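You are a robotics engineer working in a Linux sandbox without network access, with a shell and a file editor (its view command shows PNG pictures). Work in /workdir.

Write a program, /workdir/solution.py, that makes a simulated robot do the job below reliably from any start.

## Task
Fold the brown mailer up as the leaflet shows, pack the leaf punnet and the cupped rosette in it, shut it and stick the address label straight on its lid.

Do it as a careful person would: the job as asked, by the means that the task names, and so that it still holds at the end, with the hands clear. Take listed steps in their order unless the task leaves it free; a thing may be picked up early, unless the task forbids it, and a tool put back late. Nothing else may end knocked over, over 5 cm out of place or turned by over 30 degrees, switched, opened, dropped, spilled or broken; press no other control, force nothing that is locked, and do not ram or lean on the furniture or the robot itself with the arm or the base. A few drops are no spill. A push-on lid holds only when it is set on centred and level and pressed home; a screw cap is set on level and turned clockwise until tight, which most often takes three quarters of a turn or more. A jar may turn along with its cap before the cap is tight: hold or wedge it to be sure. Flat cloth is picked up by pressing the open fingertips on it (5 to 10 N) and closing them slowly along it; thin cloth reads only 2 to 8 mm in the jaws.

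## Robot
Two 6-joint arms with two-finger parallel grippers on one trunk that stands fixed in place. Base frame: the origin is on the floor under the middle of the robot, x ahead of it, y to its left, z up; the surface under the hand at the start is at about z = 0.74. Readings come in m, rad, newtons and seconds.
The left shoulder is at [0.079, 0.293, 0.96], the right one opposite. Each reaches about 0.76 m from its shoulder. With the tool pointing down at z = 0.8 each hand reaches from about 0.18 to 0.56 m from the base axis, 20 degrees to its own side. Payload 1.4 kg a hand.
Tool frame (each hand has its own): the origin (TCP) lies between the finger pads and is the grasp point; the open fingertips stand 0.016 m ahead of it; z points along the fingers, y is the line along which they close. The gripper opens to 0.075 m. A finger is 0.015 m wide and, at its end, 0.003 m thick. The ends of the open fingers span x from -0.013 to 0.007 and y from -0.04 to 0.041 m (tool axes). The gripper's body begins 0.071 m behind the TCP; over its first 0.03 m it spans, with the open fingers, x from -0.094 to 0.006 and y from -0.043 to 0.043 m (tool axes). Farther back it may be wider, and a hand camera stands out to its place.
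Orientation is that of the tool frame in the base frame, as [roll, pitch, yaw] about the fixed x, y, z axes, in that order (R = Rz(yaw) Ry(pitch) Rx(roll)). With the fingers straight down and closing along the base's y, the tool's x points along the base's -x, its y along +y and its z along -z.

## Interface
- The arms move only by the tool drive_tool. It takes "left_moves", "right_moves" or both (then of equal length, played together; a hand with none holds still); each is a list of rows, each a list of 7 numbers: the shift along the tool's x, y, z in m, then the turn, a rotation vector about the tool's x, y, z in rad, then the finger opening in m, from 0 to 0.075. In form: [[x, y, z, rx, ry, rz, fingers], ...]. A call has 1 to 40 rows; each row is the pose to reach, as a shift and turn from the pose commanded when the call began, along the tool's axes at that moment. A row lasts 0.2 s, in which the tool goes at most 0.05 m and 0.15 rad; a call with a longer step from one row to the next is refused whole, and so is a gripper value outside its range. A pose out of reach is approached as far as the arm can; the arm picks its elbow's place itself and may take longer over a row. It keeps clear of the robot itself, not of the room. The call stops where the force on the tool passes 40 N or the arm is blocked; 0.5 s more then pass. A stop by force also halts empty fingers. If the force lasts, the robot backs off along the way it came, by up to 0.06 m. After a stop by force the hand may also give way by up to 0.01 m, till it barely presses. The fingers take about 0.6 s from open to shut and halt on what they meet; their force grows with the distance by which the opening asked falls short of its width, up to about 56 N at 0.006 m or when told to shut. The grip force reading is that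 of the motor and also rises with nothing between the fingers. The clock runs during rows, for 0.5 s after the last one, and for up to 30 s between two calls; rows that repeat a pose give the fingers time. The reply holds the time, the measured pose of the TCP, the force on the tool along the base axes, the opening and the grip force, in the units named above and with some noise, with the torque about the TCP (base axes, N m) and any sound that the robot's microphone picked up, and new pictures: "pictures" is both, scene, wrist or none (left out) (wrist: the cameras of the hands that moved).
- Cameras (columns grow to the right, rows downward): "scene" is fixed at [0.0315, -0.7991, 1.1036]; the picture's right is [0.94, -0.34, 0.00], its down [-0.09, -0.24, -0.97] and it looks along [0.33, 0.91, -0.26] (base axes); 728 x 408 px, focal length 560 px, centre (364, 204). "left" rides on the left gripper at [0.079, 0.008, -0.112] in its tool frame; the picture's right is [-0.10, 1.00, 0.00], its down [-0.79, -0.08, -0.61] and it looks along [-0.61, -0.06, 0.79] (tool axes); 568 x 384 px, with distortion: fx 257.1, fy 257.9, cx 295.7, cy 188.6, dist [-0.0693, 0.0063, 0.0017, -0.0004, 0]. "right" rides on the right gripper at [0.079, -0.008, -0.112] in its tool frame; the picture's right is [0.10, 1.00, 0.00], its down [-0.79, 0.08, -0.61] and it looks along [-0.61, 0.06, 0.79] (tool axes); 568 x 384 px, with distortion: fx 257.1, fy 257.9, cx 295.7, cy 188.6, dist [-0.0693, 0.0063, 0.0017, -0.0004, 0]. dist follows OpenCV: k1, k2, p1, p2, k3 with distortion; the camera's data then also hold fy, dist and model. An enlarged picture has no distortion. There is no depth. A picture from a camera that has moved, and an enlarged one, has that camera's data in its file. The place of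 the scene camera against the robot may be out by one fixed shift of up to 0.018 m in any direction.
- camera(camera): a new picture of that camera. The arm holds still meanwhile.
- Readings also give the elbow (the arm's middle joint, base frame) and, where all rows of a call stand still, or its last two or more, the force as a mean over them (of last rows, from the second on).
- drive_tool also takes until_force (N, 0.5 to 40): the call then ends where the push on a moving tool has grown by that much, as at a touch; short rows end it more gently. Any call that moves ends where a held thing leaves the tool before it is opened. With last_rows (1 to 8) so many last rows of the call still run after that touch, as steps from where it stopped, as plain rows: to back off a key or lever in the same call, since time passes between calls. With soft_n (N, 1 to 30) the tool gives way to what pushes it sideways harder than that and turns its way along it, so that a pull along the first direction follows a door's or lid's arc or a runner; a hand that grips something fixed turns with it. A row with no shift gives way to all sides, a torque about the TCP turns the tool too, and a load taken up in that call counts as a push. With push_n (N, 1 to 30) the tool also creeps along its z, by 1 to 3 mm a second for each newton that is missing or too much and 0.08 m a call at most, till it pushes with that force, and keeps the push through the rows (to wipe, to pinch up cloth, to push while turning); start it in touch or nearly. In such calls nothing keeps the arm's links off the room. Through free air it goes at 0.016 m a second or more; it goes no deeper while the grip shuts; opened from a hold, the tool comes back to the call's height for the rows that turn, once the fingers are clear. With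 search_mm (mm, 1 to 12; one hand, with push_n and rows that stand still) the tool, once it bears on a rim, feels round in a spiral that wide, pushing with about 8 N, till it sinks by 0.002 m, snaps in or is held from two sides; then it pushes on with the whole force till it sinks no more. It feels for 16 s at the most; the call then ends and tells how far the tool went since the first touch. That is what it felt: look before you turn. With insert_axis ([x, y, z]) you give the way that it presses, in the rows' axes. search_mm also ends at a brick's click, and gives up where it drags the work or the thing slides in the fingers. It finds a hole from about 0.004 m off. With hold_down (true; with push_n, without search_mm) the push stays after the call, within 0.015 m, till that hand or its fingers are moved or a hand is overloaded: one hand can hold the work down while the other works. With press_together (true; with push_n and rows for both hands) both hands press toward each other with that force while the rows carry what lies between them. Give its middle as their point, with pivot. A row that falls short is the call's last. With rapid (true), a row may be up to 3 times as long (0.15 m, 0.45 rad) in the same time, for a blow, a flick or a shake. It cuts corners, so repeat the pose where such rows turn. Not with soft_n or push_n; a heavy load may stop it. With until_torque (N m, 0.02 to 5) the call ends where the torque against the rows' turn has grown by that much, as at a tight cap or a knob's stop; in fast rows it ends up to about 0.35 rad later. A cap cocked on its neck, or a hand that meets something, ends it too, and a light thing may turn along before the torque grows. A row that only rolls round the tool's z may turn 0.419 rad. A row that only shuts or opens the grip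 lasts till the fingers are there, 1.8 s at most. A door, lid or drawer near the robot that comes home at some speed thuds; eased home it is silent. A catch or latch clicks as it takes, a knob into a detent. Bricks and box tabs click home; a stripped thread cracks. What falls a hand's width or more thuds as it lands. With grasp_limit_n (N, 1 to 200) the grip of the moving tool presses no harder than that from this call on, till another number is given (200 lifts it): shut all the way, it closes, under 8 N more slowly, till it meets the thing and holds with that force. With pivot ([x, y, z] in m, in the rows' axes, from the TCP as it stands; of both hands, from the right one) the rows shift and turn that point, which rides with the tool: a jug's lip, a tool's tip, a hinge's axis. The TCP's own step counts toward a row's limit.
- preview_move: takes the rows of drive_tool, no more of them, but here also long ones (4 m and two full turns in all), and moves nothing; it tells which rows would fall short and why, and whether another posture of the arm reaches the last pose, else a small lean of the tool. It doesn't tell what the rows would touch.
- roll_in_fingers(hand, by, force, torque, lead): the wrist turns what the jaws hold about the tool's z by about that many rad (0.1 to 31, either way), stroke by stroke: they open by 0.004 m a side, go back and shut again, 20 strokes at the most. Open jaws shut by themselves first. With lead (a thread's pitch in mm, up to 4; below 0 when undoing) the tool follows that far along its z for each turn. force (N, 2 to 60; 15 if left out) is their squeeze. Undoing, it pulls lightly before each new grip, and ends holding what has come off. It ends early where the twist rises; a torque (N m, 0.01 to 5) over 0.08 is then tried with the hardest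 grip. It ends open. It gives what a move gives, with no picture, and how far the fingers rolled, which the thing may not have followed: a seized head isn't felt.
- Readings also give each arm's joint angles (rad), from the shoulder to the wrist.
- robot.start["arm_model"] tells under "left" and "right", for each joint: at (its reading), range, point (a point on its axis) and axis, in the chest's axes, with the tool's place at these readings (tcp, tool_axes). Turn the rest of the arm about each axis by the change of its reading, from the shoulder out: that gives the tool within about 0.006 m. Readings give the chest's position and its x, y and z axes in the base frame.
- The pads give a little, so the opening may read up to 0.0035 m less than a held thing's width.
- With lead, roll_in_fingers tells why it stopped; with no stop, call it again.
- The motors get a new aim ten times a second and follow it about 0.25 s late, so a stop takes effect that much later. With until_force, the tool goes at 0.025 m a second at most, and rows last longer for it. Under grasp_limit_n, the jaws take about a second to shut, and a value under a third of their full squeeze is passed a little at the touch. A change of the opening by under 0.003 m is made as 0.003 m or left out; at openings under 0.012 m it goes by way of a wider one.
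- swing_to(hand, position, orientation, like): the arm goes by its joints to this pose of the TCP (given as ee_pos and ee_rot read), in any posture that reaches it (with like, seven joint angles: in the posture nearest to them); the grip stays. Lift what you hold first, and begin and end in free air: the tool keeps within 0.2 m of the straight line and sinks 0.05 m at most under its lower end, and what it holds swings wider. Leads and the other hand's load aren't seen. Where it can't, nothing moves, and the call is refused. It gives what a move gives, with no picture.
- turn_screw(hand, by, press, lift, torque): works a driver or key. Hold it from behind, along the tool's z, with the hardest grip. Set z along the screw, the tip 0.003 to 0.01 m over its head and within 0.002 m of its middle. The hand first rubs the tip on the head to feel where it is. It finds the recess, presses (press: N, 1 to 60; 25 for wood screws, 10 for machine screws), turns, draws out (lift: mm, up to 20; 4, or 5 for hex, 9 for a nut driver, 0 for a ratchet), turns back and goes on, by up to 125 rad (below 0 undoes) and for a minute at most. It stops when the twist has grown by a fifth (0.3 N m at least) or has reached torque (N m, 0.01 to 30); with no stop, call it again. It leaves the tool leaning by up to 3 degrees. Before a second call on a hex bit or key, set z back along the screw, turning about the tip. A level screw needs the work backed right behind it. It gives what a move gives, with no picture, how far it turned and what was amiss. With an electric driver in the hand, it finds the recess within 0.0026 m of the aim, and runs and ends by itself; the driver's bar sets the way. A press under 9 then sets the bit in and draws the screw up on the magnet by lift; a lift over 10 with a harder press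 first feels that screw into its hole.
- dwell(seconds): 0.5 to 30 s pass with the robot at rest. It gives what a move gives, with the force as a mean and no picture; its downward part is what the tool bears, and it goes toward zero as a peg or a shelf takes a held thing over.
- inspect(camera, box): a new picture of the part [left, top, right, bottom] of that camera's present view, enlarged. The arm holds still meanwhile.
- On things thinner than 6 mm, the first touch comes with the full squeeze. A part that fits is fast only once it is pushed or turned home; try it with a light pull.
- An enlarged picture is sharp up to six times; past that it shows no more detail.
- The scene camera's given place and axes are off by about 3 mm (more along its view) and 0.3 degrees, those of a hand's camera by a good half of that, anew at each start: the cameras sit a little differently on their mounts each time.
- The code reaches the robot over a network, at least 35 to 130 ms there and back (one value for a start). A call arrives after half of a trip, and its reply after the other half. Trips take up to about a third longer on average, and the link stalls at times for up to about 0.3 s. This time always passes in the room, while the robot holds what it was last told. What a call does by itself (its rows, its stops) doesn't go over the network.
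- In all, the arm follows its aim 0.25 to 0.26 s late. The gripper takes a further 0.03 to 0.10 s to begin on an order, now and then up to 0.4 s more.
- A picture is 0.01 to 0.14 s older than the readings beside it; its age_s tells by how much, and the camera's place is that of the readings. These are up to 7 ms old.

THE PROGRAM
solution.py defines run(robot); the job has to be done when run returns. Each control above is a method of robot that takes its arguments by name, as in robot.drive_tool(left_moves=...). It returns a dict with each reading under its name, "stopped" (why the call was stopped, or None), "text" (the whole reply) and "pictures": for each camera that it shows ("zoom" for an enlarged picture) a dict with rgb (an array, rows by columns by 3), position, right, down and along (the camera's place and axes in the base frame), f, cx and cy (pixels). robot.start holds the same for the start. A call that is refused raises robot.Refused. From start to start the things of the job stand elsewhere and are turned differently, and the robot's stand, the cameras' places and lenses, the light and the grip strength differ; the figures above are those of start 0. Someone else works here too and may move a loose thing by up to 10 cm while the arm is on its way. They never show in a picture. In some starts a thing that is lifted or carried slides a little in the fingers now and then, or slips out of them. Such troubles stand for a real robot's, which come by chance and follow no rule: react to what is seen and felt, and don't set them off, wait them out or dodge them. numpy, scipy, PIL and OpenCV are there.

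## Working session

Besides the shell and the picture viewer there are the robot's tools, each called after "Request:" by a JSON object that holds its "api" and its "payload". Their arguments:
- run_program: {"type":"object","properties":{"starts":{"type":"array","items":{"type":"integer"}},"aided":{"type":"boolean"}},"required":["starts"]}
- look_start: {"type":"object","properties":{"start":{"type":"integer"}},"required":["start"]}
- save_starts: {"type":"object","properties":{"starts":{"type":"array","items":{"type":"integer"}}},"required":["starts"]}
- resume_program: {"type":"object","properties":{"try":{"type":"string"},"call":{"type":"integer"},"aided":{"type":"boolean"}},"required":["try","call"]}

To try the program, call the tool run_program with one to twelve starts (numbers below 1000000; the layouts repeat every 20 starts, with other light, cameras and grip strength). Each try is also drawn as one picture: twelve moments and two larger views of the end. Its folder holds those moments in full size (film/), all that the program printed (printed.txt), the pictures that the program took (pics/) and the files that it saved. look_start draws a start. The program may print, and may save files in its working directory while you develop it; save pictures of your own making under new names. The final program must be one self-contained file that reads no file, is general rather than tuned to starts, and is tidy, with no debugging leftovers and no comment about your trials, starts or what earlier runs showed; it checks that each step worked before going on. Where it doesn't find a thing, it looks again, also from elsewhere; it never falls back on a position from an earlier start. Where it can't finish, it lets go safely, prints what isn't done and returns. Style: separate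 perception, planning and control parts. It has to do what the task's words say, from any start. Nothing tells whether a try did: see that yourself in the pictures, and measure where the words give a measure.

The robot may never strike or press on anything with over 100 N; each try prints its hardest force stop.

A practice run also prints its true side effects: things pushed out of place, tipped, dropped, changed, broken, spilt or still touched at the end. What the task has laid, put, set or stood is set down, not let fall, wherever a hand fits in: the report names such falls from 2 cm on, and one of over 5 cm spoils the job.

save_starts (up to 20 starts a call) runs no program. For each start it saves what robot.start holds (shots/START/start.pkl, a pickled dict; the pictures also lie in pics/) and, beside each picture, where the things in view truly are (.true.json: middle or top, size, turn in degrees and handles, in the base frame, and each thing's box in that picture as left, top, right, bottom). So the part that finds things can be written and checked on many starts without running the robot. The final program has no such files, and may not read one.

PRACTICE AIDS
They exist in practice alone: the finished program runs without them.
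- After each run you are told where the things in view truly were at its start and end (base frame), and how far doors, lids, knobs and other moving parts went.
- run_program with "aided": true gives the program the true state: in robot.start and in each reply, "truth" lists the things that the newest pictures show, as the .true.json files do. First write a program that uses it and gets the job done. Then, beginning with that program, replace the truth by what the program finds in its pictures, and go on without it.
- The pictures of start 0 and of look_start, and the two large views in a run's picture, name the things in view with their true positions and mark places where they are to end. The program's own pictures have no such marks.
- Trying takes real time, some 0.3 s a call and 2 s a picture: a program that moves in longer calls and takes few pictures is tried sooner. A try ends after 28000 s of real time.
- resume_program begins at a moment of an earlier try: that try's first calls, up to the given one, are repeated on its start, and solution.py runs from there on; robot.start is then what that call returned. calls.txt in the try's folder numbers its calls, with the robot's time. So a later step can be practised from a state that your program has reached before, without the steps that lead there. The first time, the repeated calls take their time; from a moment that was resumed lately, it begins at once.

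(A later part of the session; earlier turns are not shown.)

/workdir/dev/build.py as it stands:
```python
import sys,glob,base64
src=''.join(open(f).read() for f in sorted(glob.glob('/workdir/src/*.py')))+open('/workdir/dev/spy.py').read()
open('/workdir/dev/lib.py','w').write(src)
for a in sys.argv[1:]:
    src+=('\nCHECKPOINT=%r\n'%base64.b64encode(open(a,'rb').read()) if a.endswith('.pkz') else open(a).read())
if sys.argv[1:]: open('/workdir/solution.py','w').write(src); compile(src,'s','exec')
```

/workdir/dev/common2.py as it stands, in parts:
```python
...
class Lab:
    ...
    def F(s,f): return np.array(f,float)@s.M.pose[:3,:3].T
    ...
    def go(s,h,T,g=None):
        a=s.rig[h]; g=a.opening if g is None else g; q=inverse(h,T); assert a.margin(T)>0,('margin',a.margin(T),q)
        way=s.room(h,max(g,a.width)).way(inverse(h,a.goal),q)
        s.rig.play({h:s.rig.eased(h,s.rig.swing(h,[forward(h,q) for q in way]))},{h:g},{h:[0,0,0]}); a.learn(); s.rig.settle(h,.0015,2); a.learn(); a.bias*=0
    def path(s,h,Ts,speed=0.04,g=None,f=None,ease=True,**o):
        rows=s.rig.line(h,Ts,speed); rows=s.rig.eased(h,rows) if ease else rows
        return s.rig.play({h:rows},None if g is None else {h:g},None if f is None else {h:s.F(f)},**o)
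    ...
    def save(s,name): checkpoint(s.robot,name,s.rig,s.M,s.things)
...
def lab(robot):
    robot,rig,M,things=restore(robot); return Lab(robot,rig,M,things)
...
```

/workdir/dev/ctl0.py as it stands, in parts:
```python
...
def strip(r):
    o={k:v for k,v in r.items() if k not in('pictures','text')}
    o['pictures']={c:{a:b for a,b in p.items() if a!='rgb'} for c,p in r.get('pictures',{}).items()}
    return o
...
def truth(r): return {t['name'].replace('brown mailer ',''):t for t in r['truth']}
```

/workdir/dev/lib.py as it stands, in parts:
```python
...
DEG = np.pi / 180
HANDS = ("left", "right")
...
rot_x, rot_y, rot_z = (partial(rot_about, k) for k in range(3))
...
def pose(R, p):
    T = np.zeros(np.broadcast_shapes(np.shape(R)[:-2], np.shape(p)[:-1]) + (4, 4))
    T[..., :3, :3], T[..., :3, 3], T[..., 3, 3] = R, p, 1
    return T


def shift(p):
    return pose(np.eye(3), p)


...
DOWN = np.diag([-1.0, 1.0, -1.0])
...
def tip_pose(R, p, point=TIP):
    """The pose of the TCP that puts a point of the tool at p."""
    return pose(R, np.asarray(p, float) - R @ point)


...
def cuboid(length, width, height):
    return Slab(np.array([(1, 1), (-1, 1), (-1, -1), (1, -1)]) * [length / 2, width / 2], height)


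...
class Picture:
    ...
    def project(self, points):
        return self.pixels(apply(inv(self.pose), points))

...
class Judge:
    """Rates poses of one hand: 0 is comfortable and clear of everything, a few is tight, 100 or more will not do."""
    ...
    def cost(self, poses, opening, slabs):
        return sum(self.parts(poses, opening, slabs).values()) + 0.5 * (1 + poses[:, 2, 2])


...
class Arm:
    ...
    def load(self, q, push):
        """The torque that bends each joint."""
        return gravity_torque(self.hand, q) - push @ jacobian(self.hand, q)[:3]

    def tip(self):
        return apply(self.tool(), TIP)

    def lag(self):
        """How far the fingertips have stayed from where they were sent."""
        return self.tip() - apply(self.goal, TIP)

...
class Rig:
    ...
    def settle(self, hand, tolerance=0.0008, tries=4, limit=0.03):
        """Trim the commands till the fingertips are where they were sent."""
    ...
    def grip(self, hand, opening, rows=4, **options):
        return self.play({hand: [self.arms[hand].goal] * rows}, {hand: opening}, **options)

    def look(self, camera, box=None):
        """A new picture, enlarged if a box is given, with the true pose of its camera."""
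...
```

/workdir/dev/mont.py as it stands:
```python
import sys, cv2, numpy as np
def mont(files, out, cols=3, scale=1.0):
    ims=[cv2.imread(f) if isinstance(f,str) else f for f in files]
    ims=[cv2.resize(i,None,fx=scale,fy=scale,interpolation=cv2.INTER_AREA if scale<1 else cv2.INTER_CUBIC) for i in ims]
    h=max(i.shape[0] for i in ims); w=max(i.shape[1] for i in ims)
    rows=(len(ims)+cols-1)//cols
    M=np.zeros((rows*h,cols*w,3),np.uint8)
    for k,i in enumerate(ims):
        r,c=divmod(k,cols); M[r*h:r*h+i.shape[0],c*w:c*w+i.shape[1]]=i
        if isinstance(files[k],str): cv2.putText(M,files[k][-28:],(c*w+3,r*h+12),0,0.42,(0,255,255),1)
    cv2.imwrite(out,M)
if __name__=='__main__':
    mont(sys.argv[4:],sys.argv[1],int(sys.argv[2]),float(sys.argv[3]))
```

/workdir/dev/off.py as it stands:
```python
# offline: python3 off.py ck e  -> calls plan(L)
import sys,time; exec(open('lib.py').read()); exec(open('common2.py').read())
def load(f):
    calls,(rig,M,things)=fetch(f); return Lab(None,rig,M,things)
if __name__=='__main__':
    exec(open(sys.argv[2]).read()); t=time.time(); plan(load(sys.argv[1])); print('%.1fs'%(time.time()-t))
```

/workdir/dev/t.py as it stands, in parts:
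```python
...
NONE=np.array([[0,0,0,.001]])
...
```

```bash
cd /workdir; cat src/g_folds.py src/h_goods.py src/i_lid.py; cat dev/e38.py dev/e39.py dev/e40.py dev/e41.py dev/e42.py dev/e43.py; python3 - <<'E'
import json
T=json.load(open('shots/1/pics/000_scene.true.json'))['things']
for t in T:
    if 'label' in t['name']: print(t)
E
```

```text
# ======================================================================
# Planning: the folds. Each is a list of keys for the hand on the given side of the mailer.
# ======================================================================

SETTING_TIME = 12


def grasp_ways(mailer, panel, into, spread):
    """Orientations with the pads on a panel's faces, pointing about along `into` in the flat blank's axes."""
    tilt = rot_z(-yaw_of(mailer.pose)) @ mailer.poses()[panel][:3, :3]
    z = unit(into)
    ways = tilt @ rot_z(np.arange(-spread, spread + 1, 6) * DEG) @ np.column_stack([np.cross(Z, z), Z, z])
    return np.concatenate([ways, ways @ rot_z(np.pi)])


ASTRIDE = (rot_x(np.arange(-24, 49, 3) * DEG)[:, None] @ rot_y(np.array([-6, 0, 6]) * DEG)
           @ rot_z(np.pi / 2) @ DOWN).reshape(-1, 3, 3)


def overfold_back(mailer, side, top):
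    """Press the back wall far over and hold it there, so that it springs back to upright."""
    s, start = SIDE[side], mailer.angles["back"] / DEG

    def key(angle, u, v, w, push, **options):
        return Key(mailer.folded(back=angle), "back", (s * u, v, w), (0, 0, push), **options)

    stages = [(start, 106, 166, -20, 1), (55, 106, 166, -18, 1), (75, 104, 166, -14, 1.5), (95, 85, 160, -5, 1.5),
              (112, 70, 135, -4, 2), (130, 55, 102, -3, 3)]
    stages = [stage for stage in stages if stage[0] >= start]
    back = [key(*stage[:4], stage[4] / 2) for stage in stages[::-1] if stage[0] > 90]
    return [key(start, 150, 166, -22, 0), *(key(*stage) for stage in stages), key(top, 55, 98, -3, 4),
            key(top, 55, 98, -3, 4, rows=2, wait=SETTING_TIME), *back, key(84, 95, 160, -22, 0),
            key(84, 150, 160, -28, 0)]


def take_front(mailer, side):
    """Pinch the front wall, which stands it upright."""
    s, angle = SIDE[side], min(mailer.angles["front"], np.pi / 2)
    v = -49 - (64 * np.cos(angle) + 33 / np.tan(angle)) / 2
    ways = grasp_ways(mailer.folded(front=90), "front", Y, 48)
    ways = ways[ways[:, 0, 2] * s < -0.45]
    taken = Mailer(mailer.pose @ shift([0, (v + 49) * MM, 0]), mailer.angles).folded(front=90)
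    u, opening = (38, 36) if mailer.angles[side + " outer"] > 1 else (48, 56)
    return [Key(mailer, "base", (s * (u + 20), v, 83), opening=opening, ways=ways),
            Key(mailer, "base", (s * u, v, 33), opening=opening, ways=ways, rigid=True, rows=8),
            Key(taken, "base", (s * u, -49, 33), ways=ways, rigid=True, rows=8)]


def fold_ear(mailer, side, wall, top, wait, flip):
    """Push an ear far round with one finger while the other backs its wall, so that it springs back square."""
    name, s, t = f"{side} {wall} ear", SIDE[side], 1 if wall == "back" else -1
    start = mailer.angles[name] / DEG
    ways = np.array([rot_z(s * t * skew * DEG) @ rot_y(s * by * DEG) @ rot_z((1 - s * flip) * np.pi / 2) @ DOWN
                     for skew in range(-6, 31, 6) for by in range(6, 55, 3)])

    def key(angle, radius, height, opening, w=-2, push=0, **options):
        return Key(mailer.folded(**{name: angle}), name, (s * (80 + radius), t * (49 + height), w), (0, 0, push),
                   opening, ways, (0, -s * t * flip * opening / 2, 0), **options)

    sweep = [key(*stage, push=2) for stage in ((0, 37, 14, 38), (28, 39, 19, 38), (50, 38, 24, 38), (75, 35, 27, 39),
                                               (100, 31, 29, 36)) if stage[0] > start - 1]
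    gap = 2 + 24 * np.sin(top * DEG)
    return [key(start, 62, 50, 38, -14), key(start, 37, 14, 38, -10), *sweep,
            key(125, 26, 29, 26, push=2, rows=3, stop=True), key(top, 24, 28, gap, push=2, rows=5),
            key(top, 24, 28, gap, push=2, rows=2, wait=wait), key(125, 26, 27, 26, push=1, rows=5),
            key(100, 28, 25, 34, -3), key(90, 30, 25, 38, -14), key(90, 30, 55, 38, -45)]


def side_key(mailer, side, angles, radius, v, w, push=0, drag=0, opening=0, **options):
    """A fingertip lies behind the inner wall; of open jaws it is the inner one."""
    s = SIDE[side]
    if opening:
        options |= {"ways": ASTRIDE, "tool": (0, s * opening / 2, 0)}
    folded = mailer.folded(**{f"{side} {part}": angle for part, angle in zip(("outer", "top", "inner"), angles)})
    return Key(folded, side + " inner", (s * (153.1 + radius), v, w), (s * drag, 0, push), opening, **options)


def roll_side(mailer, side):
    """From under the raised side flap: sweep it up, roll it in over the ears and bring the jaws round it."""
    key = partial(side_key, mailer, side)
    return [key((7, 0, 0), 78, -34, -11), key((7, 0, 0), 50, -34, -9, stop=True),
            key((35, 0, 0), 47, -20, -10, 1.5), key((60, 0, 0), 42, -12, -4, 1.5), key((91, 0, 0), 38, -8, -3, 2),
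            key((91, 20, 0), 38, -8, -3, 3, opening=1), key((91, 30, 0), 39, -8, -3, 3, opening=66, rows=12, stop=True),
            key((91, 55, 10), 42, -8, -3, 3, 1, 66), key((91, 70, 25), 45, -8, -3, 3, 1, 66, stop=True),
            key((91, 72, 55), 44, -6, -3, 2, 1, 60, stop=True), key((90, 75, 80), 42, -5, -3, 2, 0.5, 36, rows=5, stop=True),
            key((90, 85, 88), 40, -5, -1.5, opening=18, rows=5, stop=True)]


def press_ridge(mailer, side, force):
    """Leave the side wall and press its ridge home."""
    s = SIDE[side]

    def key(v, w, opening, push=0, **options):
        return Key(mailer, "base", (s * 80, v, w), (0, 0, -push), opening, ASTRIDE, **options)

    return [key(-5, 20, 30), key(-12, 80, 30, rows=6), key(-12, 80, 0, rows=4), key(-10, 65, 0, rows=4),
            key(-10, 65, 0, force, rows=4), key(-10, 65, 0, force, rows=3, stop=True), key(-10, 66, 0, rows=2),
            key(-25, 100, 0)]


# ======================================================================
# Planning: the goods
# ======================================================================

class Good:
    """A thing to pack. It stands on the origin of its frame, and the jaws take it across its y axis (mm, N, degrees).

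    It is set down with a slight tilt, which keeps the thick part of the outer finger off the side wall.
    """

    def __init__(self, size, symmetry, squeeze, place, tilt, grip, lean):
        self.size, self.squeeze = np.array(size) * MM, squeeze
        low_edge = self.size[1] / 2 * abs(np.sin(tilt * DEG))
        self.place = pose(rot_y(tilt * DEG) @ rot_z(np.pi / 2), [*np.array(place) * MM, CARD / 2 + low_edge])
        self.grip = tip_pose(rot_y(-lean * DEG) @ DOWN, np.array(grip) * MM)
        self.turns = pose(rot_z(np.arange(symmetry) * 2 * np.pi / symmetry), np.zeros(3))

    def block(self, T):
        return T @ shift(Z * self.size[2] / 2), cuboid(*self.size)


GOODS = {"rosette": Good((48, 48, 23), 24, 3, (-35, 6), 12, (0, 0, 8), 34),
         "punnet": Good((85, 52, 17), 2, 4, (27, 1), -6, (-2, 0, 5), 30)}


# ======================================================================
# Planning: the lid
# ======================================================================

LID_TILT = 60


def take_lid(mailer, side, tilting):
    """Pinch the upper corner of the lid, to steady it for the far wing; then perhaps tilt it for the other hand."""
    s, start = SIDE[side], mailer.angles["lid"] / DEG

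    def key(angle, u=48, v=197, down=0, opening=0, **options):
        folded = mailer.folded(lid=angle)
        ways = grasp_ways(folded, "lid", (-s * 0.56, -0.83, 0), 18)
        return Key(folded, "lid", (s * u, v, 0), -down * folded.poses()["lid"][2, :3], opening,
                   ways[s * ways[:, 0, 0] > 0], **({"rigid": True} | options))

    hold = [key(start, 90, 266, opening=34, rigid=False), key(start, opening=34, rows=8, settle=True),
            key(start, rows=4), key(start, down=9, rows=4, stop=True)]
    return hold + [key(20, down=6, rows=6), key(40, down=4, rows=6), key(LID_TILT, down=3, rows=6, stop=True)] * tilting


def fold_wing(mailer, side, top, wait):
    """Push a wing far round with one finger, the other backing the lid."""
    name, s = side + " wing", SIDE[side]
    start = mailer.angles[name] / DEG
    ways = np.array([rot_z(s * skew * DEG) @ rot_y(s * by * DEG) @ rot_z((1 - s) * np.pi / 2) @ DOWN
                     for skew in range(-6, 31, 6) for by in range(40, 71, 5)])

    def key(angle, radius, height, opening, w=-2, push=0, **options):
        return Key(mailer.folded(**{name: angle}), name, (s * (72.2 + radius), 111.6 + height, w), (0, 0, push),
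                   opening, ways, (0, -s * opening / 2, 0), **options)

    sweep = [key(22, 44, 43, 46, push=3.5, rows=5), key(44, 45, 44, 46, push=3, rows=5, stop=True),
             key(64, 45, 46, 46, push=2.5, rows=4, stop=True), key(84, 41, 50, 44, push=2.5, rows=4), key(102, 35, 54, 39, push=2)]
    sweep = [step for step in sweep if step.mailer.angles[name] > start * DEG]
    gap = 2 + 28 * np.sin(top * DEG)
    return [key(start, 75, 55, 46, -16), key(start, 43, 42, 46, -12, settle=True), *sweep,
            key(125, 30, 55, 29, push=2, rows=3, stop=True), key(top, 28, 55, gap, push=2, rows=5),
            key(top, 28, 55, gap, push=2, rows=2, wait=wait), key(125, 30, 55, 29, push=1, rows=5),
            key(100, 32, 55, 38, -3), key(90, 34, 55, 42, -14), key(90, 34, 65, 42, -65)]


def jaws_along_v(side, tilt):
    """Orientations whose jaws close in the mailer's v-w plane, the far finger higher by the tilt."""
    return rot_x(tilt) @ rot_y(SIDE[side] * np.arange(20, 39, 6) * DEG) @ rot_z((1 + SIDE[side]) * np.pi / 2) @ DOWN


def lower_lid(mailer, side):
    """Take the tilted lid over and push it on till its flap lies on the front wall."""
    s, start, flat = SIDE[side], mailer.angles["lid"] / DEG, jaws_along_v(side, 0)

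    def key(angle, u, v, w, down=0, **options):
        folded = mailer.folded(lid=angle)
        return Key(folded, "lid", (s * u, v, w), -down * folded.poses()["lid"][2, :3], **options)

    return [key(start, 35, 180, -40), key(start, 22, 173, -9, settle=True), key(start + 2, 20, 173, -1.5, 2, rows=3, stop=True),
            key(74, 20, 173, -1.5, 3, stop=True),
            key(87, 20, 173, -1.5, 4, ways=flat), key(87, 20, 173, -1.5, 4, ways=flat, rows=2, wait=4)]


def astride_tuck(mailer, side, lid, tuck, down=0, push=0, over_lid=0, over_tuck=0, **options):
    """One finger lies on or over the lid, and the other on or over its flap."""
    s, folded = SIDE[side], mailer.folded(lid=lid, tuck=tuck)
    poses = folded.placed(np.eye(4)).poses()
    points = {"lid": np.array([20 * s, 173, -1.5 - over_lid]), "tuck": np.array([20 * s, 245 if push else 241, -1.5 - over_tuck])}
    across = apply(poses["lid"], points["lid"] * MM) - apply(poses["tuck"], points["tuck"] * MM)
    opening = np.linalg.norm(across) / MM
    panel, finger = ("tuck", s) if push else ("lid", -s)
    return Key(folded, panel, points[panel], push * (Z - 0.3 * Y) - down * poses[panel][2, :3], opening,
               jaws_along_v(side, np.arctan2(across[2], across[1])), (0, finger * opening / 2, 0), **options)


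def bend_tuck(mailer, side):
    """With one finger holding the lid down, the other bends the flap down round the front wall."""
    key = partial(astride_tuck, mailer, side)
    raised = key(87, 0, 4, over_tuck=12, rows=10, stop=True)
    shut = Key(raised.mailer, "lid", raised.point / MM, raised.push, 1, jaws_along_v(side, -12 * DEG), rows=4)
    return [shut, raised, key(87, 0, 20, rows=4, stop=True), key(87, 12, 26, rows=4), key(87, 34, 24, rows=6, stop=True)]


def back_box(mailer, side):
    """Set a finger behind the back wall, in line with the other hand's."""
    u = -20 * SIDE[side]
    return [Key(mailer, "back", (u, 135, -35)), Key(mailer, "back", (u, 101, -12), settle=True),
            Key(mailer, "back", (u, 101, -4), rows=3, stop=True)]


def fold_tuck(mailer, side):
    """Push the end of the bent flap toward the lid's hinge, so that it folds far round and the lid stays up."""
    s, start = SIDE[side], (mailer.angles["lid"] / DEG, mailer.angles["tuck"] / DEG)

    def key(lid, tuck, tilt, push=0, dip=0, clear=0, above=0, **options):
        folded = mailer.folded(lid=lid, tuck=tuck)
        force = push * rot_x(-dip * DEG)[:, 1] @ folded.placed(np.eye(4)).poses()["tuck"][:3, :3]
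        return Key(folded, "tuck", (20 * s, 265, -1.5), force, 0, jaws_along_v(side, tilt * DEG),
                   (0, -s * (4.5 + clear), above - 14), **options)

    sweep = [key(*stage, rows=5, stop=True) for stage in ((60, 32, -8, 6, 20), (55, 55, -6, 6.5, 17), (48, 80, 0, 4.5, 17),
                                                          (40, 105, 10, 3.4, 17)) if stage[1] > start[1] + 5]
    return [key(*start, -8, clear=30), key(*start, -8, clear=6, settle=True), key(*start, -8, 1.5, 20, rows=3), *sweep,
            key(37, 132, 16, 3.2, 17, rows=6, insist=True, wait=SETTING_TIME), key(38, 104, 12, 1.5, 10, rows=6),
            key(42, 78, 10, rows=6, stop=True), key(42, 78, 10, clear=25), key(42, 78, 10, clear=25, above=60)]


def tuck_in(mailer, side):
    """With the jaws astride, press the flap in till it will clear the front wall, and bring it down behind that."""
    key = partial(astride_tuck, mailer, side, stop=True)
    lid, tuck = mailer.angles["lid"] / DEG, mailer.angles["tuck"] / DEG
    return [key(lid, tuck, over_lid=30, over_tuck=30, stop=False), key(lid, tuck, over_lid=8, over_tuck=8, settle=True),
            key(44, 98, push=2.5, over_lid=5, rows=5), key(44, 120, push=4, over_lid=1, rows=6, insist=True),
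            key(64, 116, down=2, push=3.5, rows=8), key(66, 100, 3, over_tuck=14, rows=5)]


def shut_lid(mailer, side, force):
    """Press the lid home with the finger that lies on it."""
    s = SIDE[side]

    def key(lid, down, w=-1.5, **options):
        folded = mailer.folded(lid=lid, tuck=180 - lid)
        return Key(folded, "lid", (20 * s, 176, w), -down * folded.poses()["lid"][2, :3], 57, jaws_along_v(side, -4 * DEG),
                   (0, -s * 28.5, 0), **options)

    return [key(76, 3, rows=5), key(86, 5, rows=4, stop=True), key(90, force / 2, rows=4, stop=True), key(90, force, rows=4, stop=True),
            key(90, 0, rows=3), key(90, 0, -45)]
def up(T,z): return shift([0,0,z*MM])@T
def goods(L):
    h='left'; a=L.rig[h]
    for name,tn in (('rosette','cupped rosette'),('punnet','leaf punnet')):
        g=GOODS[name]; t=L.robot.truth[tn]; F=pose(rot_z(t['yaw']*DEG),[*t['centre'][:2],.752]); P=F@g.turns@g.grip; c=Judge(a,{},L.balls('right')).cost(P,.07,{}); T=P[c.argmin()]
        L.go(h,up(T,45),.075); L.path(h,[T],.04); L.rig.settle(h); L.rig.grip(h,0,10,grasp_limit_n=g.squeeze); print(name,a.width,L.rig.reply[h+'_grip_force'],a.lag()*1000)
        S=L.M.pose@g.place@g.grip; w=a.width
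        L.path(h,[up(T,20)],carrying=True); L.path(h,[up(T,70)],carrying=True); L.go(h,shift(L.F([0,-.045,0]))@up(S,90)); L.path(h,[up(S,78)],.04); L.rig.settle(h)
        L.path(h,[up(S,8)],.03,carrying=True); L.rig.settle(h); L.path(h,[up(S,-1)],.015,carrying=True); print(a.lag()*1000,L.force(h))
        L.rig.grip(h,w+.006); L.path(h,[up(S,75),shift(L.F([0,-.045,0]))@up(S,90)],.04); L.see('up'); t=L.robot.truth.get(tn); print(t and (apply(inv(L.M.pose),t['centre'])*1000,t['yaw'],t['tilt'])); L.go(h,tip_pose(DOWN,[.36,.24,.88]),.075); L.see('back')
    L.rig.grip(h,.07,1,grasp_limit_n=200); L.save('packed')
def holdfront(L,h,o=None):
    S=L.plan(h,take_front(L.M,h),o); L.run(S); L.rig.grip(h,0,3); L.press(h,12); L.see('held')
def letgo(L,h):
    L.rig.play({h:[L.rig[h].goal]*3},None,{h:[0,0,0]}); L.rig.grip(h,.03); L.path(h,[L.rig[h].goal@shift([0,0,-.06])]); L.park(h)
NONE=np.array([[0,0,0,.001]])
def wing(L,h):
    o=other(h); L.park(h); holdfront(L,o,L.plan(h,fold_wing(L.M,h,148,12),NONE).swept()); L.run(L.plan(h,fold_wing(L.M,h,148,12))); L.see('wing'); L.save(h+'wing')
def plan(L):
    for yaw in (-102,-90,-78):
      L.M=L.M.placed(flat_pose(.39,-.02,yaw)).folded(lid=0,**{'left wing':90,'right wing':90}); print(yaw)
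      for h in HANDS:
        L.plan(h,lower_lid(L.M,h),NONE); L.plan(h,tuck_in(L.M,h),NONE)
def after(S,keys):
    T,k=S.rows[-1]; k=copy.copy(k); k.ways=T[None,:3,:3]; k.stop=False; k.wait=0; k.settle=False; k.rigid=False; return [k]+keys
def release(L,h):
    L.rig.play({h:[L.rig[h].goal]*3},None,{h:[0,0,0]}); L.rig.grip(h,.026); L.path(h,[L.rig[h].goal@shift([0,0,-.08])])
def plan(L):
  for x in (.39,.42):
   for yaw in (-100,-90,-80):
    for h in HANDS:
     print(x,yaw,h)
     L.M=L.M.placed(flat_pose(x,-.02,yaw)); o=other(h); L.M=L.M.folded(**{o+' wing':90,h+' wing':90,'lid':0})
     H=L.plan(o,take_lid(L.M,o,True),NONE); b=arm_balls(o,inverse(o,H.rows[-1][0]),0); M=L.M.folded(lid=60); K=lower_lid(M,h); L.plan(h,K[:3],b)
     if x<.4: L.plan(h,K+tuck_in(M,h),NONE)
def run(robot):
    L=lab(robot); L.see('x'); L.pics='scene'; h,o='left','right'
    L.rig.play({o:[L.rig[o].goal]*3},None,{o:[0,0,0]}); L.rig.grip(o,.03); L.see('open')
    H=L.plan(o,take_lid(L.M,o,True),NONE); n=stops(H); L.run(part(H,n[0]-1,None),False); L.see('tilted')
    K=lower_lid(L.M,h); S=L.plan(h,K[:3]); L.run(S); L.see('relay'); release(L,o); L.see('released'); L.park(o); L.save('relay')
    S=L.plan(h,after(S,K[3:])); L.run(S,False); L.see('lid'); L.save('lid')
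    if L.M.angles['lid']<1.3: return
    L.run(L.plan(h,after(S,tuck_in(L.M,h))),False); L.save('in')
def here(L,h,key):
    k=copy.copy(key); k.ways=L.rig[h].goal[None,:3,:3]; k.stop=False; k.wait=0; k.settle=False; k.rigid=False; return k
def plan(L):
    for yaw in (-100,-90,-80):
      for h in HANDS:
        L.M=L.M.placed(flat_pose(.39,-.02,yaw)); L.plan(h,bend_tuck(L.M,h),NONE); S=L.plan(h,tuck_in(L.M,h),NONE); L.plan(other(h),back_box(L.M.folded(lid=45,tuck=110),other(h)),S.swept())
def run(robot):
    L=lab(robot); L.see('x'); L.pics='scene'; h,o='left','right'
    K=bend_tuck(L.M,h); S=L.plan(h,[here(L,h,lower_lid(L.M,h)[-1])]+K); L.run(S,False); L.see('bent'); L.save('bent')
    if L.M.angles['tuck']<.4: return
    S=L.plan(h,[here(L,h,K[-1])]+tuck_in(L.M,h),NONE); L.run(L.plan(o,back_box(L.M.folded(lid=45,tuck=110),o),S.swept())); L.save('backed')
    L.run(S,False,True); L.save('in')
def plan(L):
    for yaw in (-100,-90,-80):
      for h in HANDS:
        L.M=L.M.placed(flat_pose(.39,-.02,yaw)).folded(lid=54,tuck=20); S=L.plan(h,fold_tuck(L.M,h),NONE); S2=L.plan(h,tuck_in(L.M.folded(lid=44,tuck=77),h),NONE); L.plan(other(h),back_box(L.M.folded(lid=36,tuck=110),other(h)),np.vstack([S.swept(),S2.swept()]))
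def flat(L): L.M=L.M.placed(flat_pose(*L.M.pose[:2,3],yaw_of(L.M.pose)/DEG))
def run(robot):
    L=lab(robot); L.see('x'); L.pics='scene'; h,o='left','right'; flat(L); a=L.rig[h]
    S=L.plan(h,[here(L,h,astride_tuck(L.M,h,87,34,24)),astride_tuck(L.M,h,87,10,3,over_tuck=8,rows=6),astride_tuck(L.M,h,65,15,over_lid=10,over_tuck=5),astride_tuck(L.M,h,50,15,over_lid=25,over_tuck=15)]); L.run(S,False); L.see('free')
    S=L.plan(h,fold_tuck(L.M,h),NONE); L.go(h,S.rows[0][0],0); L.run(L.plan(o,back_box(L.M.folded(lid=36,tuck=110),o),S.swept())); L.see('backed'); L.save('backed')
    L.run(S,False,True); L.see('folded'); L.save('folded')
    if L.M.angles['tuck']<1: return
    L.run(L.plan(h,tuck_in(L.M,h)),True,True); L.save('in')
def lidall(L,h):
    o=other(h)
    H=L.plan(o,take_lid(L.M,o,True),NONE,False); n=stops(H); L.run(part(H,n[0]-1,None),False); L.see('tilted')
    K=lower_lid(L.M,h); S=L.plan(h,K[:3],None,False); L.run(S); release(L,o); L.park(o); L.see('released'); flat(L)
    K=lower_lid(L.M,h); S=L.plan(h,[here(L,h,K[2])]+K[3:]+bend_tuck(L.M,h)); L.run(S,False); L.see('bent'); flat(L)
    S=L.plan(h,[here(L,h,astride_tuck(L.M,h,87,34,24)),astride_tuck(L.M,h,87,10,3,over_tuck=8,rows=6),astride_tuck(L.M,h,65,15,over_lid=10,over_tuck=5),astride_tuck(L.M,h,50,15,over_lid=25,over_tuck=15)],None,False); L.run(S,False); L.see('free')
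    S=L.plan(h,fold_tuck(L.M,h),NONE,False); L.go(h,S.rows[0][0],0); L.run(L.plan(o,back_box(L.M.folded(lid=36,tuck=110),o),S.swept(),False)); L.see('backed'); L.save('backed')
    tuckall(L,h)
def tuckall(L,h):
    o=other(h); S=L.plan(h,fold_tuck(L.M,h),NONE,False); L.run(S,False,True); L.see('folded'); L.save('folded')
    if L.M.angles['tuck']<1.15: return
    K=tuck_in(L.M,h); L.run(L.plan(h,K,None,False),True,True); L.see('in'); L.save('in'); flat(L)
    b=L.rig[o]; L.rig.play({o:L.rig.line(o,[shift(L.F([0,.02,0]))@b.goal],.05)},None,{o:[0,0,0]})
    L.run(L.plan(h,[here(L,h,tuck_in(L.M,h)[-1])]+shut_lid(L.M,h,18),NONE,False),False); L.see('up'); L.park(h); L.park(o); L.robot.dwell(seconds=20); L.see('end'); L.save('parked')
    for n,t in L.robot.truth.items():
        if 'label' in n or 'top' in n and 'wall' not in n: print(t)
def run(robot):
    L=lab(robot); L.see('x'); L.pics='scene'; flat(L); t=L.robot.truth.get('leaf punnet'); print(t and apply(inv(L.M.pose),t['centre'])*1000); tuckall(L,'left')
def run(robot):
    L=lab(robot); L.see('x'); h='right'
    def sv(n,p): cv2.imwrite(n+'.png',p.rgb[...,::-1].astype(np.uint8))
    sv('z_scene',L.rig.look('scene',[400,295,520,385]))
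    F=pose(rot_z(-106*DEG),[.419,-.427,.815])
    def aim(h,target,cam):
        best=None
        for R in ANY_WAY:
            m=np.array([.079,.008*(1 if h=='left' else -1),-.112]); ax=unit([-.61,.06*(-1 if h=='left' else 1),.79])
            T=pose(R,cam-R@m); c=np.arccos(np.clip((R@ax)@unit(target-cam),-1,1))
            if c<.25:
                c=c*10+L.judge(h).cost(T[None],0,L.M.boxes())[0]
                if best is None or c<best[0]: best=c,T
        print(best[0]); return best[1]
    def zoom(n,h,t,r):
        p=L.rig.look(h); c=p.project(np.array([t]))[0]; sv(n,L.rig.look(h,[max(0,c[0]-r*1.3),max(0,c[1]-r),min(567,c[0]+r*1.3),min(383,c[1]+r)]))
    L.go(h,aim(h,F[:3,3],F[:3,3]+[-.07,0.02,.2]),0); zoom('z_top',h,F[:3,3],80)
    t=np.array([.67,-.04,.83]); L.go('left',aim('left',t,np.array([.45,.02,1.0])),0); zoom('z_leaf','left',t,110)
{'name': 'address label', 'centre': [0.419, -0.427, 0.815], 'size': [0.062, 0.072, 0.0], 'yaw': -106.0, 'tilt': 0, 'foot_top_z': [0.815, 0.816], 'box': [413, 320, 486, 360]}
```

```bash
cd /workdir; ls runs | tail -5; ls runs/087_start1; python3 dev/mont.py dev/a.png 2 0.9 runs/087_start1/z_*.png shots/0/pics/000_scene.png
```

```text
083_start1
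084_start1
085_start1
086_start1
087_start1
calls.txt
film
film.png
log.txt
pics
printed.txt
solution.py
z_leaf.png
z_scene.png
z_top.png
```

View /workdir/dev/a.png

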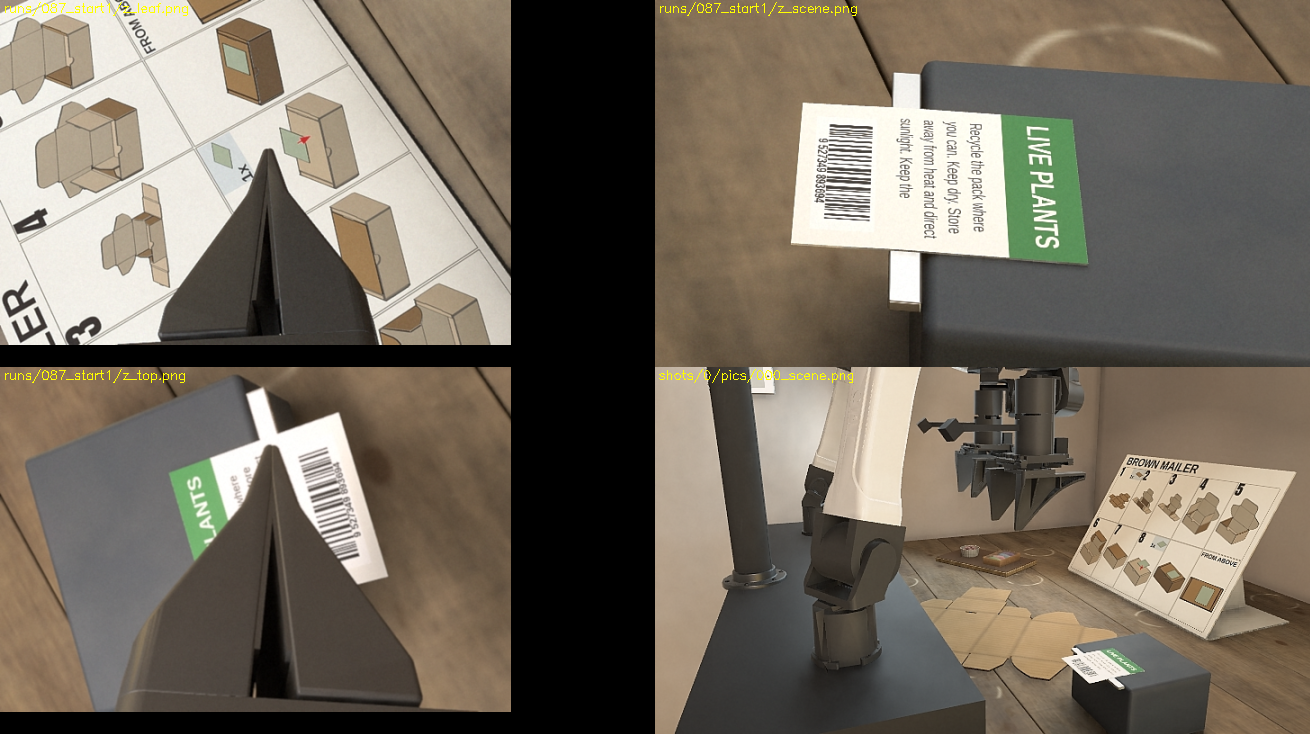

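```bash
cd /workdir/dev; cat > e45.py <<'E'
def lgrip(phi,lam,f,u=None):
    # approach azimuth phi from +v, lean lam
    u=np.clip(phi/60,-1,1)*0.019 if u is None else u
    return tip_pose(rot_z(phi*DEG)@rot_x(lam*DEG)@rot_z(f*np.pi/2)@DOWN,[u,-.023,0])
def plan(L):
    import json
    for s in range(20):
        t=[t for t in json.load(open(f'../shots/{s}/pics/000_scene.true.json'))['things'] if t['name']=='address label']
        if not t: print(s,'none'); continue
        t=t[0]; F=pose(rot_z(t['yaw']*DEG),t['centre']); fe={'f':(F@shift([0,.047,-.0375]),cuboid(.12,.118,.075))}
        out=[]
        for h in HANDS:
          J=Judge(L.rig[h],{},NONE)
          for f in(1,-1):
            o=''
            for phi in range(-90,91,15):
                ok=[lam for lam in range(20,70,5) if J.cost((F@lgrip(phi,lam,f))[None],.02,fe)[0]<3]
                o+=' %2d'%max(ok) if ok else '  .'
            if o.replace('.','').strip(): out.append(h[0]+'%+d'%f+o)
        print(s,t['centre'][:2],t['yaw'],*out,sep=' | ')
E
python3 build.py; cat e38.py e45.py > t.py; python3 off.py ../runs/086_start1/ck_parked.pkz t.py
```

```text
0 | [0.339, -0.344] | -90.0 | l+1 65 65 65 65  .  .  .  .  .  .  .  .  . | r+1 40 60 65 60 30 30 30 30 35 65 55 40 20 | r-1 45 65 65 50  .  .  .  .  . 50 65 65 45
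1 | [0.419, -0.427] | -106.0 | r+1 45 65 65 65 65 65 65 65 65 65 65 55 35 | r-1 45 65 65  .  .  .  .  .  . 65 65 65 45
2 | [0.473, -0.264] | -121.0 | l+1  .  . 65 65 65 65 65  .  .  .  .  .  . | r+1  .  . 30 55 65 65 65 65 65 65 65 65 65 | r-1  . 25 40 65 65 65  .  .  .  .  .  . 45
3 | [0.467, -0.353] | -100.0 | r+1 35 60 65 65 65 65 65 65 65 65 65 65 45 | r-1 45 65 65  .  .  .  .  .  .  . 65 65 45
4 | [0.345, -0.481] | -77.0 | r+1 65 65 55 35 30 30 30 65 55 35  .  .  . | r-1  .  .  .  .  .  .  . 45 65 60 45 35 30
5 | [0.351, -0.38] | -96.0 | l+1  . 65 65  .  .  .  .  .  .  .  .  .  . | r+1 45 60 65 65 50 35 30 30 35 65 55 40 25 | r-1 45 65 65  .  .  .  .  .  . 50 65 65 45
6 | [0.333, -0.387] | -119.0 | l+1  .  .  . 65 65  .  .  .  .  .  .  .  . | r+1 20 35 50 65 65 45 30 30 30 30 30 60 45 | r-1 45 65 65 65 65  .  .  .  .  . 20 45 45
7 | [0.309, -0.474] | -103.0 | r+1 60 65 65 50 30 30 30 30 30 35 45 25  . | r-1 45 65 65  .  .  .  .  .  .  . 20 60 45
8 | [0.374, -0.317] | -90.0 | l+1 65 65 65 65 65  .  .  .  .  .  .  .  . | r+1 40 55 65 65 60 45 45 50 65 65 65 50 30 | r-1 45 65 65 65  .  .  .  .  . 65 65 65 45
9 | [0.33, -0.34] | -124.0 | l+1  .  . 65 65 65 65  .  .  .  .  .  .  . | r+1  .  . 35 50 65 65 30 30 30 30 30 35 60 | r-1 45 60 65 65 65 50  .  .  .  .  . 30 45
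10 | [0.415, -0.343] | -94.0 | l+1  . 65 65 65  .  .  .  .  .  .  .  .  . | r+1 40 60 65 65 65 60 60 65 65 65 65 55 35 | r-1 45 65 65  .  .  .  .  .  . 65 65 65 45
11 | [0.363, -0.184] | -120.0 | l+1 65 65 65 65 65 65 65 40  .  .  .  .  . | l-1 45  .  .  .  .  .  .  . 40  .  .  .  . | r+1  .  .  . 25 45 65 65 35 35 35 50 55 65 | r-1 30 35 45 60 65 65 50  .  .  .  .  .  .
12 | [0.343, -0.409] | -71.0 | r+1 65 60 40 30 30 30 30 65 60 40 20  .  . | r-1 45  .  .  .  .  .  . 45 55 65 55 45 35
13 | [0.445, -0.249] | -119.0 | l+1  . 65 65 65 65 65 65 65  .  .  .  .  . | r+1  .  . 30 50 65 65 65 65 65 65 65 65 65 | r-1 20 30 45 65 65 65  .  .  .  .  .  . 45
14 | [0.33, -0.283] | -123.0 | l+1  . 65 65 65 65 65  .  .  .  .  .  .  . | r+1  .  . 20 40 55 65 30 30 30 30 30 35 65 | r-1 40 50 65 65 65 50  .  .  .  .  .  . 45
15 | [0.427, -0.359] | -126.0 | r+1  . 20 40 60 65 65 65 65 65 65 65 65 65 | r-1 35 45 65 65 65  .  .  .  .  .  . 60 45
16 | [0.336, -0.424] | -81.0 | r+1 65 65 55 30 30 30 30 30 65 50 30  .  . | r-1 45 65  .  .  .  .  . 35 45 55 65 50 40
17 | [0.436, -0.326] | -116.0 | l+1  .  .  . 65 65 65  .  .  .  .  .  .  . | r+1  . 25 50 65 65 65 65 65 65 65 65 65 65 | r-1 35 50 65 65 65  .  .  .  .  .  . 65 45
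18 | [0.303, -0.256] | -101.0 | l+1 65 65 65 65  .  .  .  .  .  .  .  .  . | r+1  . 20 35 35 30 30 30 30 30 30 30 65 50 | r-1 45 65 65 30  .  .  .  .  .  .  . 50 45
19 | [0.412, -0.417] | -115.0 | r+1 30 50 65 65 65 65 65 65 65 65 65 65 50 | r-1 45 65 65 65  .  .  .  .  .  . 65 65 45
3.5s
```

```bash
cd /workdir/dev; cat > e46.py <<'E'
def sv(n,p): cv2.imwrite(n+'.png',p.rgb[...,::-1].astype(np.uint8))
def zoom(L,n,h,t,r):
    p=L.rig.look(h); c=p.project(np.array([t]))[0]; sv(n,L.rig.look(h,[max(0,c[0]-r*1.5),max(0,c[1]-r),min(p.width-1,c[0]+r*1.5),min(p.height-1,c[1]+r)]))
def lab_t(L):
    L.robot.drive_tool(**{h+'_moves':[[0,0,0,0,0,0,L.rig[h].opening]] for h in HANDS},pictures='scene'); t=L.robot.truth.get('address label'); return t and {k:v for k,v in t.items() if k not in('name','box')}
def run(robot):
    L=lab(robot); h='right'; a=L.rig[h]; F=pose(rot_z(-106*DEG),[.419,-.427,.815]); G=F@lgrip(PHI,LAM,1)
    L.go(h,G@shift([0,0,-.05]),.03); L.path(h,[G@shift([0,0,-.02])]); L.rig.settle(h); L.path(h,[G]); L.rig.settle(h); print(a.lag()*1000,L.robot.calls); zoom(L,'z0','scene',F[:3,3],60); L.save('pre')
    L.rig.grip(h,0,6); print(a.width,lab_t(L)); zoom(L,'z1','scene',F[:3,3],60)
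    for i,d in enumerate(([0,.003,.015],[0,.012,.03],[0,.025,.05],[0,.025,.1])):
        L.path(h,[shift(F[:3,:3]@d)@G],.03); print(a.width,a.force,lab_t(L)); zoom(L,'z%d'%(i+2),'scene',a.tip(),60)
    sv('z6',L.rig.look(h)); L.save('peeled')
PHI,LAM=0,60
E
python3 build.py ../runs/086_start1/ck_parked.pkz common2.py e38.py e45.py e46.py
```

```text
(no output)
```

Request:
{"api": "resume_program", "payload": {"try": "086_start1", "call": 484, "aided": true}}

```text
start 1: the program ran to its end; ended at 1191 s after 35 calls; force stops 0; side effects: none; picture: runs/088_start1/film.png
truly, at the start (base frame, m): brown mailer middle [0.282, -0.097, 0.741], turned -84.0 degrees; leaf punnet middle [0.357, 0.23, 0.76], turned -59.0 degrees; brown mailer inside top [0.286, -0.096, 0.743], turned -84.0 degrees; cupped rosette middle [0.442, 0.282, 0.763], turned -59.0 degrees; address label middle [0.419, -0.427, 0.815], turned -106.0 degrees; brown mailer right back ear middle [0.371, -0.189, 0.741], turned to 0.0 degrees (shut 90.0, open 0.0); brown mailer right outer wall middle [0.294, -0.211, 0.741], turned to -0.0 degrees (shut 90.0, open 0.0); brown mailer left inner wall middle [0.264, 0.086, 0.741], turned to -0.0 degrees (shut 90.0, open 0.0); brown mailer right wall top middle [0.298, -0.246, 0.741], turned to -0.0 degrees (shut 90.0, open 0.0); brown mailer left wall top middle [0.267, 0.052, 0.741], turned to -0.0 degrees (shut 90.0, open 0.0); brown mailer back wall middle [0.363, -0.088, 0.741], turned to -0.0 degrees (shut 90.0, open 0.0); brown mailer right inner wall middle [0.301, -0.28, 0.741], turned to -0.0 degrees (shut 90.0, open 0.0); brown mailer right lid wing middle [0.45, -0.175, 0.741], turned to 0.0 degrees (shut 90.0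, open 0.0); brown mailer left outer wall middle [0.271, 0.018, 0.741], turned to -0.0 degrees (shut 90.0, open 0.0); brown mailer left back ear middle [0.351, 0.012, 0.741], turned to 0.0 degrees (shut 90.0, open 0.0); brown mailer right front ear middle [0.214, -0.206, 0.741], turned to -0.0 degrees (shut 90.0, open 0.0)
truly, at the end (base frame, m): brown mailer middle [0.404, -0.009, 0.741], turned -96.0 degrees; address label middle [0.385, -0.402, 0.744], turned -106.0 degrees; label feeder middle [0.464, -0.439, 0.777], turned -106.0 degrees; small brown potting board middle [0.4, 0.257, 0.746], turned -59.0 degrees; brown mailer left wall top middle [0.412, 0.071, 0.805], turned to 88.5 degrees (shut 90.0, open 0.0); brown mailer left outer wall middle [0.412, 0.074, 0.773], turned to 89.6 degrees (shut 90.0, open 0.0); brown mailer left inner wall middle [0.412, 0.067, 0.774], turned to 90.9 degrees (shut 90.0, open 0.0); brown mailer right wall top middle [0.396, -0.089, 0.804], turned to 94.2 degrees (shut 90.0, open 0.0); brown mailer right outer wall middle [0.395, -0.092, 0.773], turned to 89.6 degrees (shut 90.0, open 0.0); brown mailer right inner wall middle [0.396, -0.085, 0.773], turned to 85.2 degrees (shut 90.0, open 0.0); brown mailer right lid wing middle [0.398, -0.078, 0.78], turned to 95.7 degrees (shut 90.0, open 0.0); brown mailer front wall middle [0.355, -0.004, 0.773], turned to 89.2 degrees (shut 90.0, open 0.0); brown mailer tuck flap middle [0.358, -0.004, 0.773], turned to 88.7 degrees (shut 90.0, open 0.0); brown mailer lid middle [0.404, -0.009, 0.803], turned to 91.0 degrees (shut 90.0, open 0.0)
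truly, parts that move: brown mailer right back ear turns from 90 (shut) to 0 (open) degrees: 0 at the start, 0 to 0 on the way, 0 at the end; brown mailer right outer wall turns from 90 (shut) to 0 (open) degrees: -0 at the start, -0 to 89.6 on the way, 89.6 at the end; brown mailer left inner wall turns from 90 (shut) to 0 (open) degrees: -0 at the start, -0 to 90.9 on the way, 90.9 at the end; brown mailer right wall top turns from 90 (shut) to 0 (open) degrees: -0 at the start, -0 to 94.2 on the way, 94.2 at the end; brown mailer left wall top turns from 90 (shut) to 0 (open) degrees: -0 at the start, -0 to 88.5 on the way, 88.5 at the end; brown mailer back wall turns from 90 (shut) to 0 (open) degrees: -0 at the start, -0 to 91.2 on the way, 91.2 at the end; brown mailer right inner wall turns from 90 (shut) to 0 (open) degrees: -0 at the start, -0 to 85.2 on the way, 85.2 at the end; brown mailer right lid wing turns from 90 (shut) to 0 (open) degrees: 0 at the start, 0 to 95.7 on the way, 95.7 at the end
[ 0.41 -0.13  1.38] 496
checkpoint pre call 498
0.0 {'centre': [0.418, -0.414, 0.824], 'size': [0.062, 0.072, 0.0], 'yaw': -104.0, 'tilt': 53, 'foot_top_z': [0.794, 0.854]}
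0.0 [-0.6 -1.3 -2.5] {'centre': [0.385, -0.402, 0.744], 'size': [0.062, 0.072, 0.0], 'yaw': -106.0, 'tilt': 3, 'foot_top_z': [0.74, 0.747]}
0.0 [ 0.  -0.2 -3.3] {'centre': [0.385, -0.402, 0.744], 'size': [0.062, 0.072, 0.0], 'yaw': -106.0, 'tilt': 3, 'foot_top_z': [0.74, 0.747]}
0.0 [ 0.  -0.6 -2.9] {'centre': [0.385, -0.402, 0.744], 'size': [0.062, 0.072, 0.0], 'yaw': -106.0, 'tilt': 3, 'foot_top_z': [0.74, 0.747]}
0.0 [ 0.2 -1.1 -2.4] {'centre': [0.385, -0.402, 0.744], 'size': [0.062, 0.072, 0.0], 'yaw': -106.0, 'tilt': 3, 'foot_top_z': [0.74, 0.747]}
checkpoint peeled call 519
```

```bash
cd /workdir; python3 dev/mont.py dev/a.png 3 0.6 runs/088_start1/z[012].png; grep -A14 '^#499' runs/088_start1/log.txt
```

```text
#499 drive_tool {'right_moves': 6}
time: 1176.7
left_ee_pos: [0.2825, 0.3246, 0.9447]
left_ee_rot: [-3.091, 0.017, 2.883]
left_contact_force: [-1.1, -0.6, 0.3]
left_mean force: [-1.12, -0.13, -0.42]
left_moment: [0.06, 0.05, 0.02]
left_grip_width: 0.057
left_grip_force: 0.1
left_joint angles: [-0.084, -0.016, 0.0, 1.979, 1.18, 1.517, -0.344]
left_elbow: [0.076, 0.3009, 1.224]
right_ee_pos: [0.3939, -0.4168, 0.8325]
right_ee_rot: [3.137, 1.103, 2.857]
right_contact_force: [1.3, -0.2, -2.3]
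right_mean force: [1.16, 0.14, -1.86]
```

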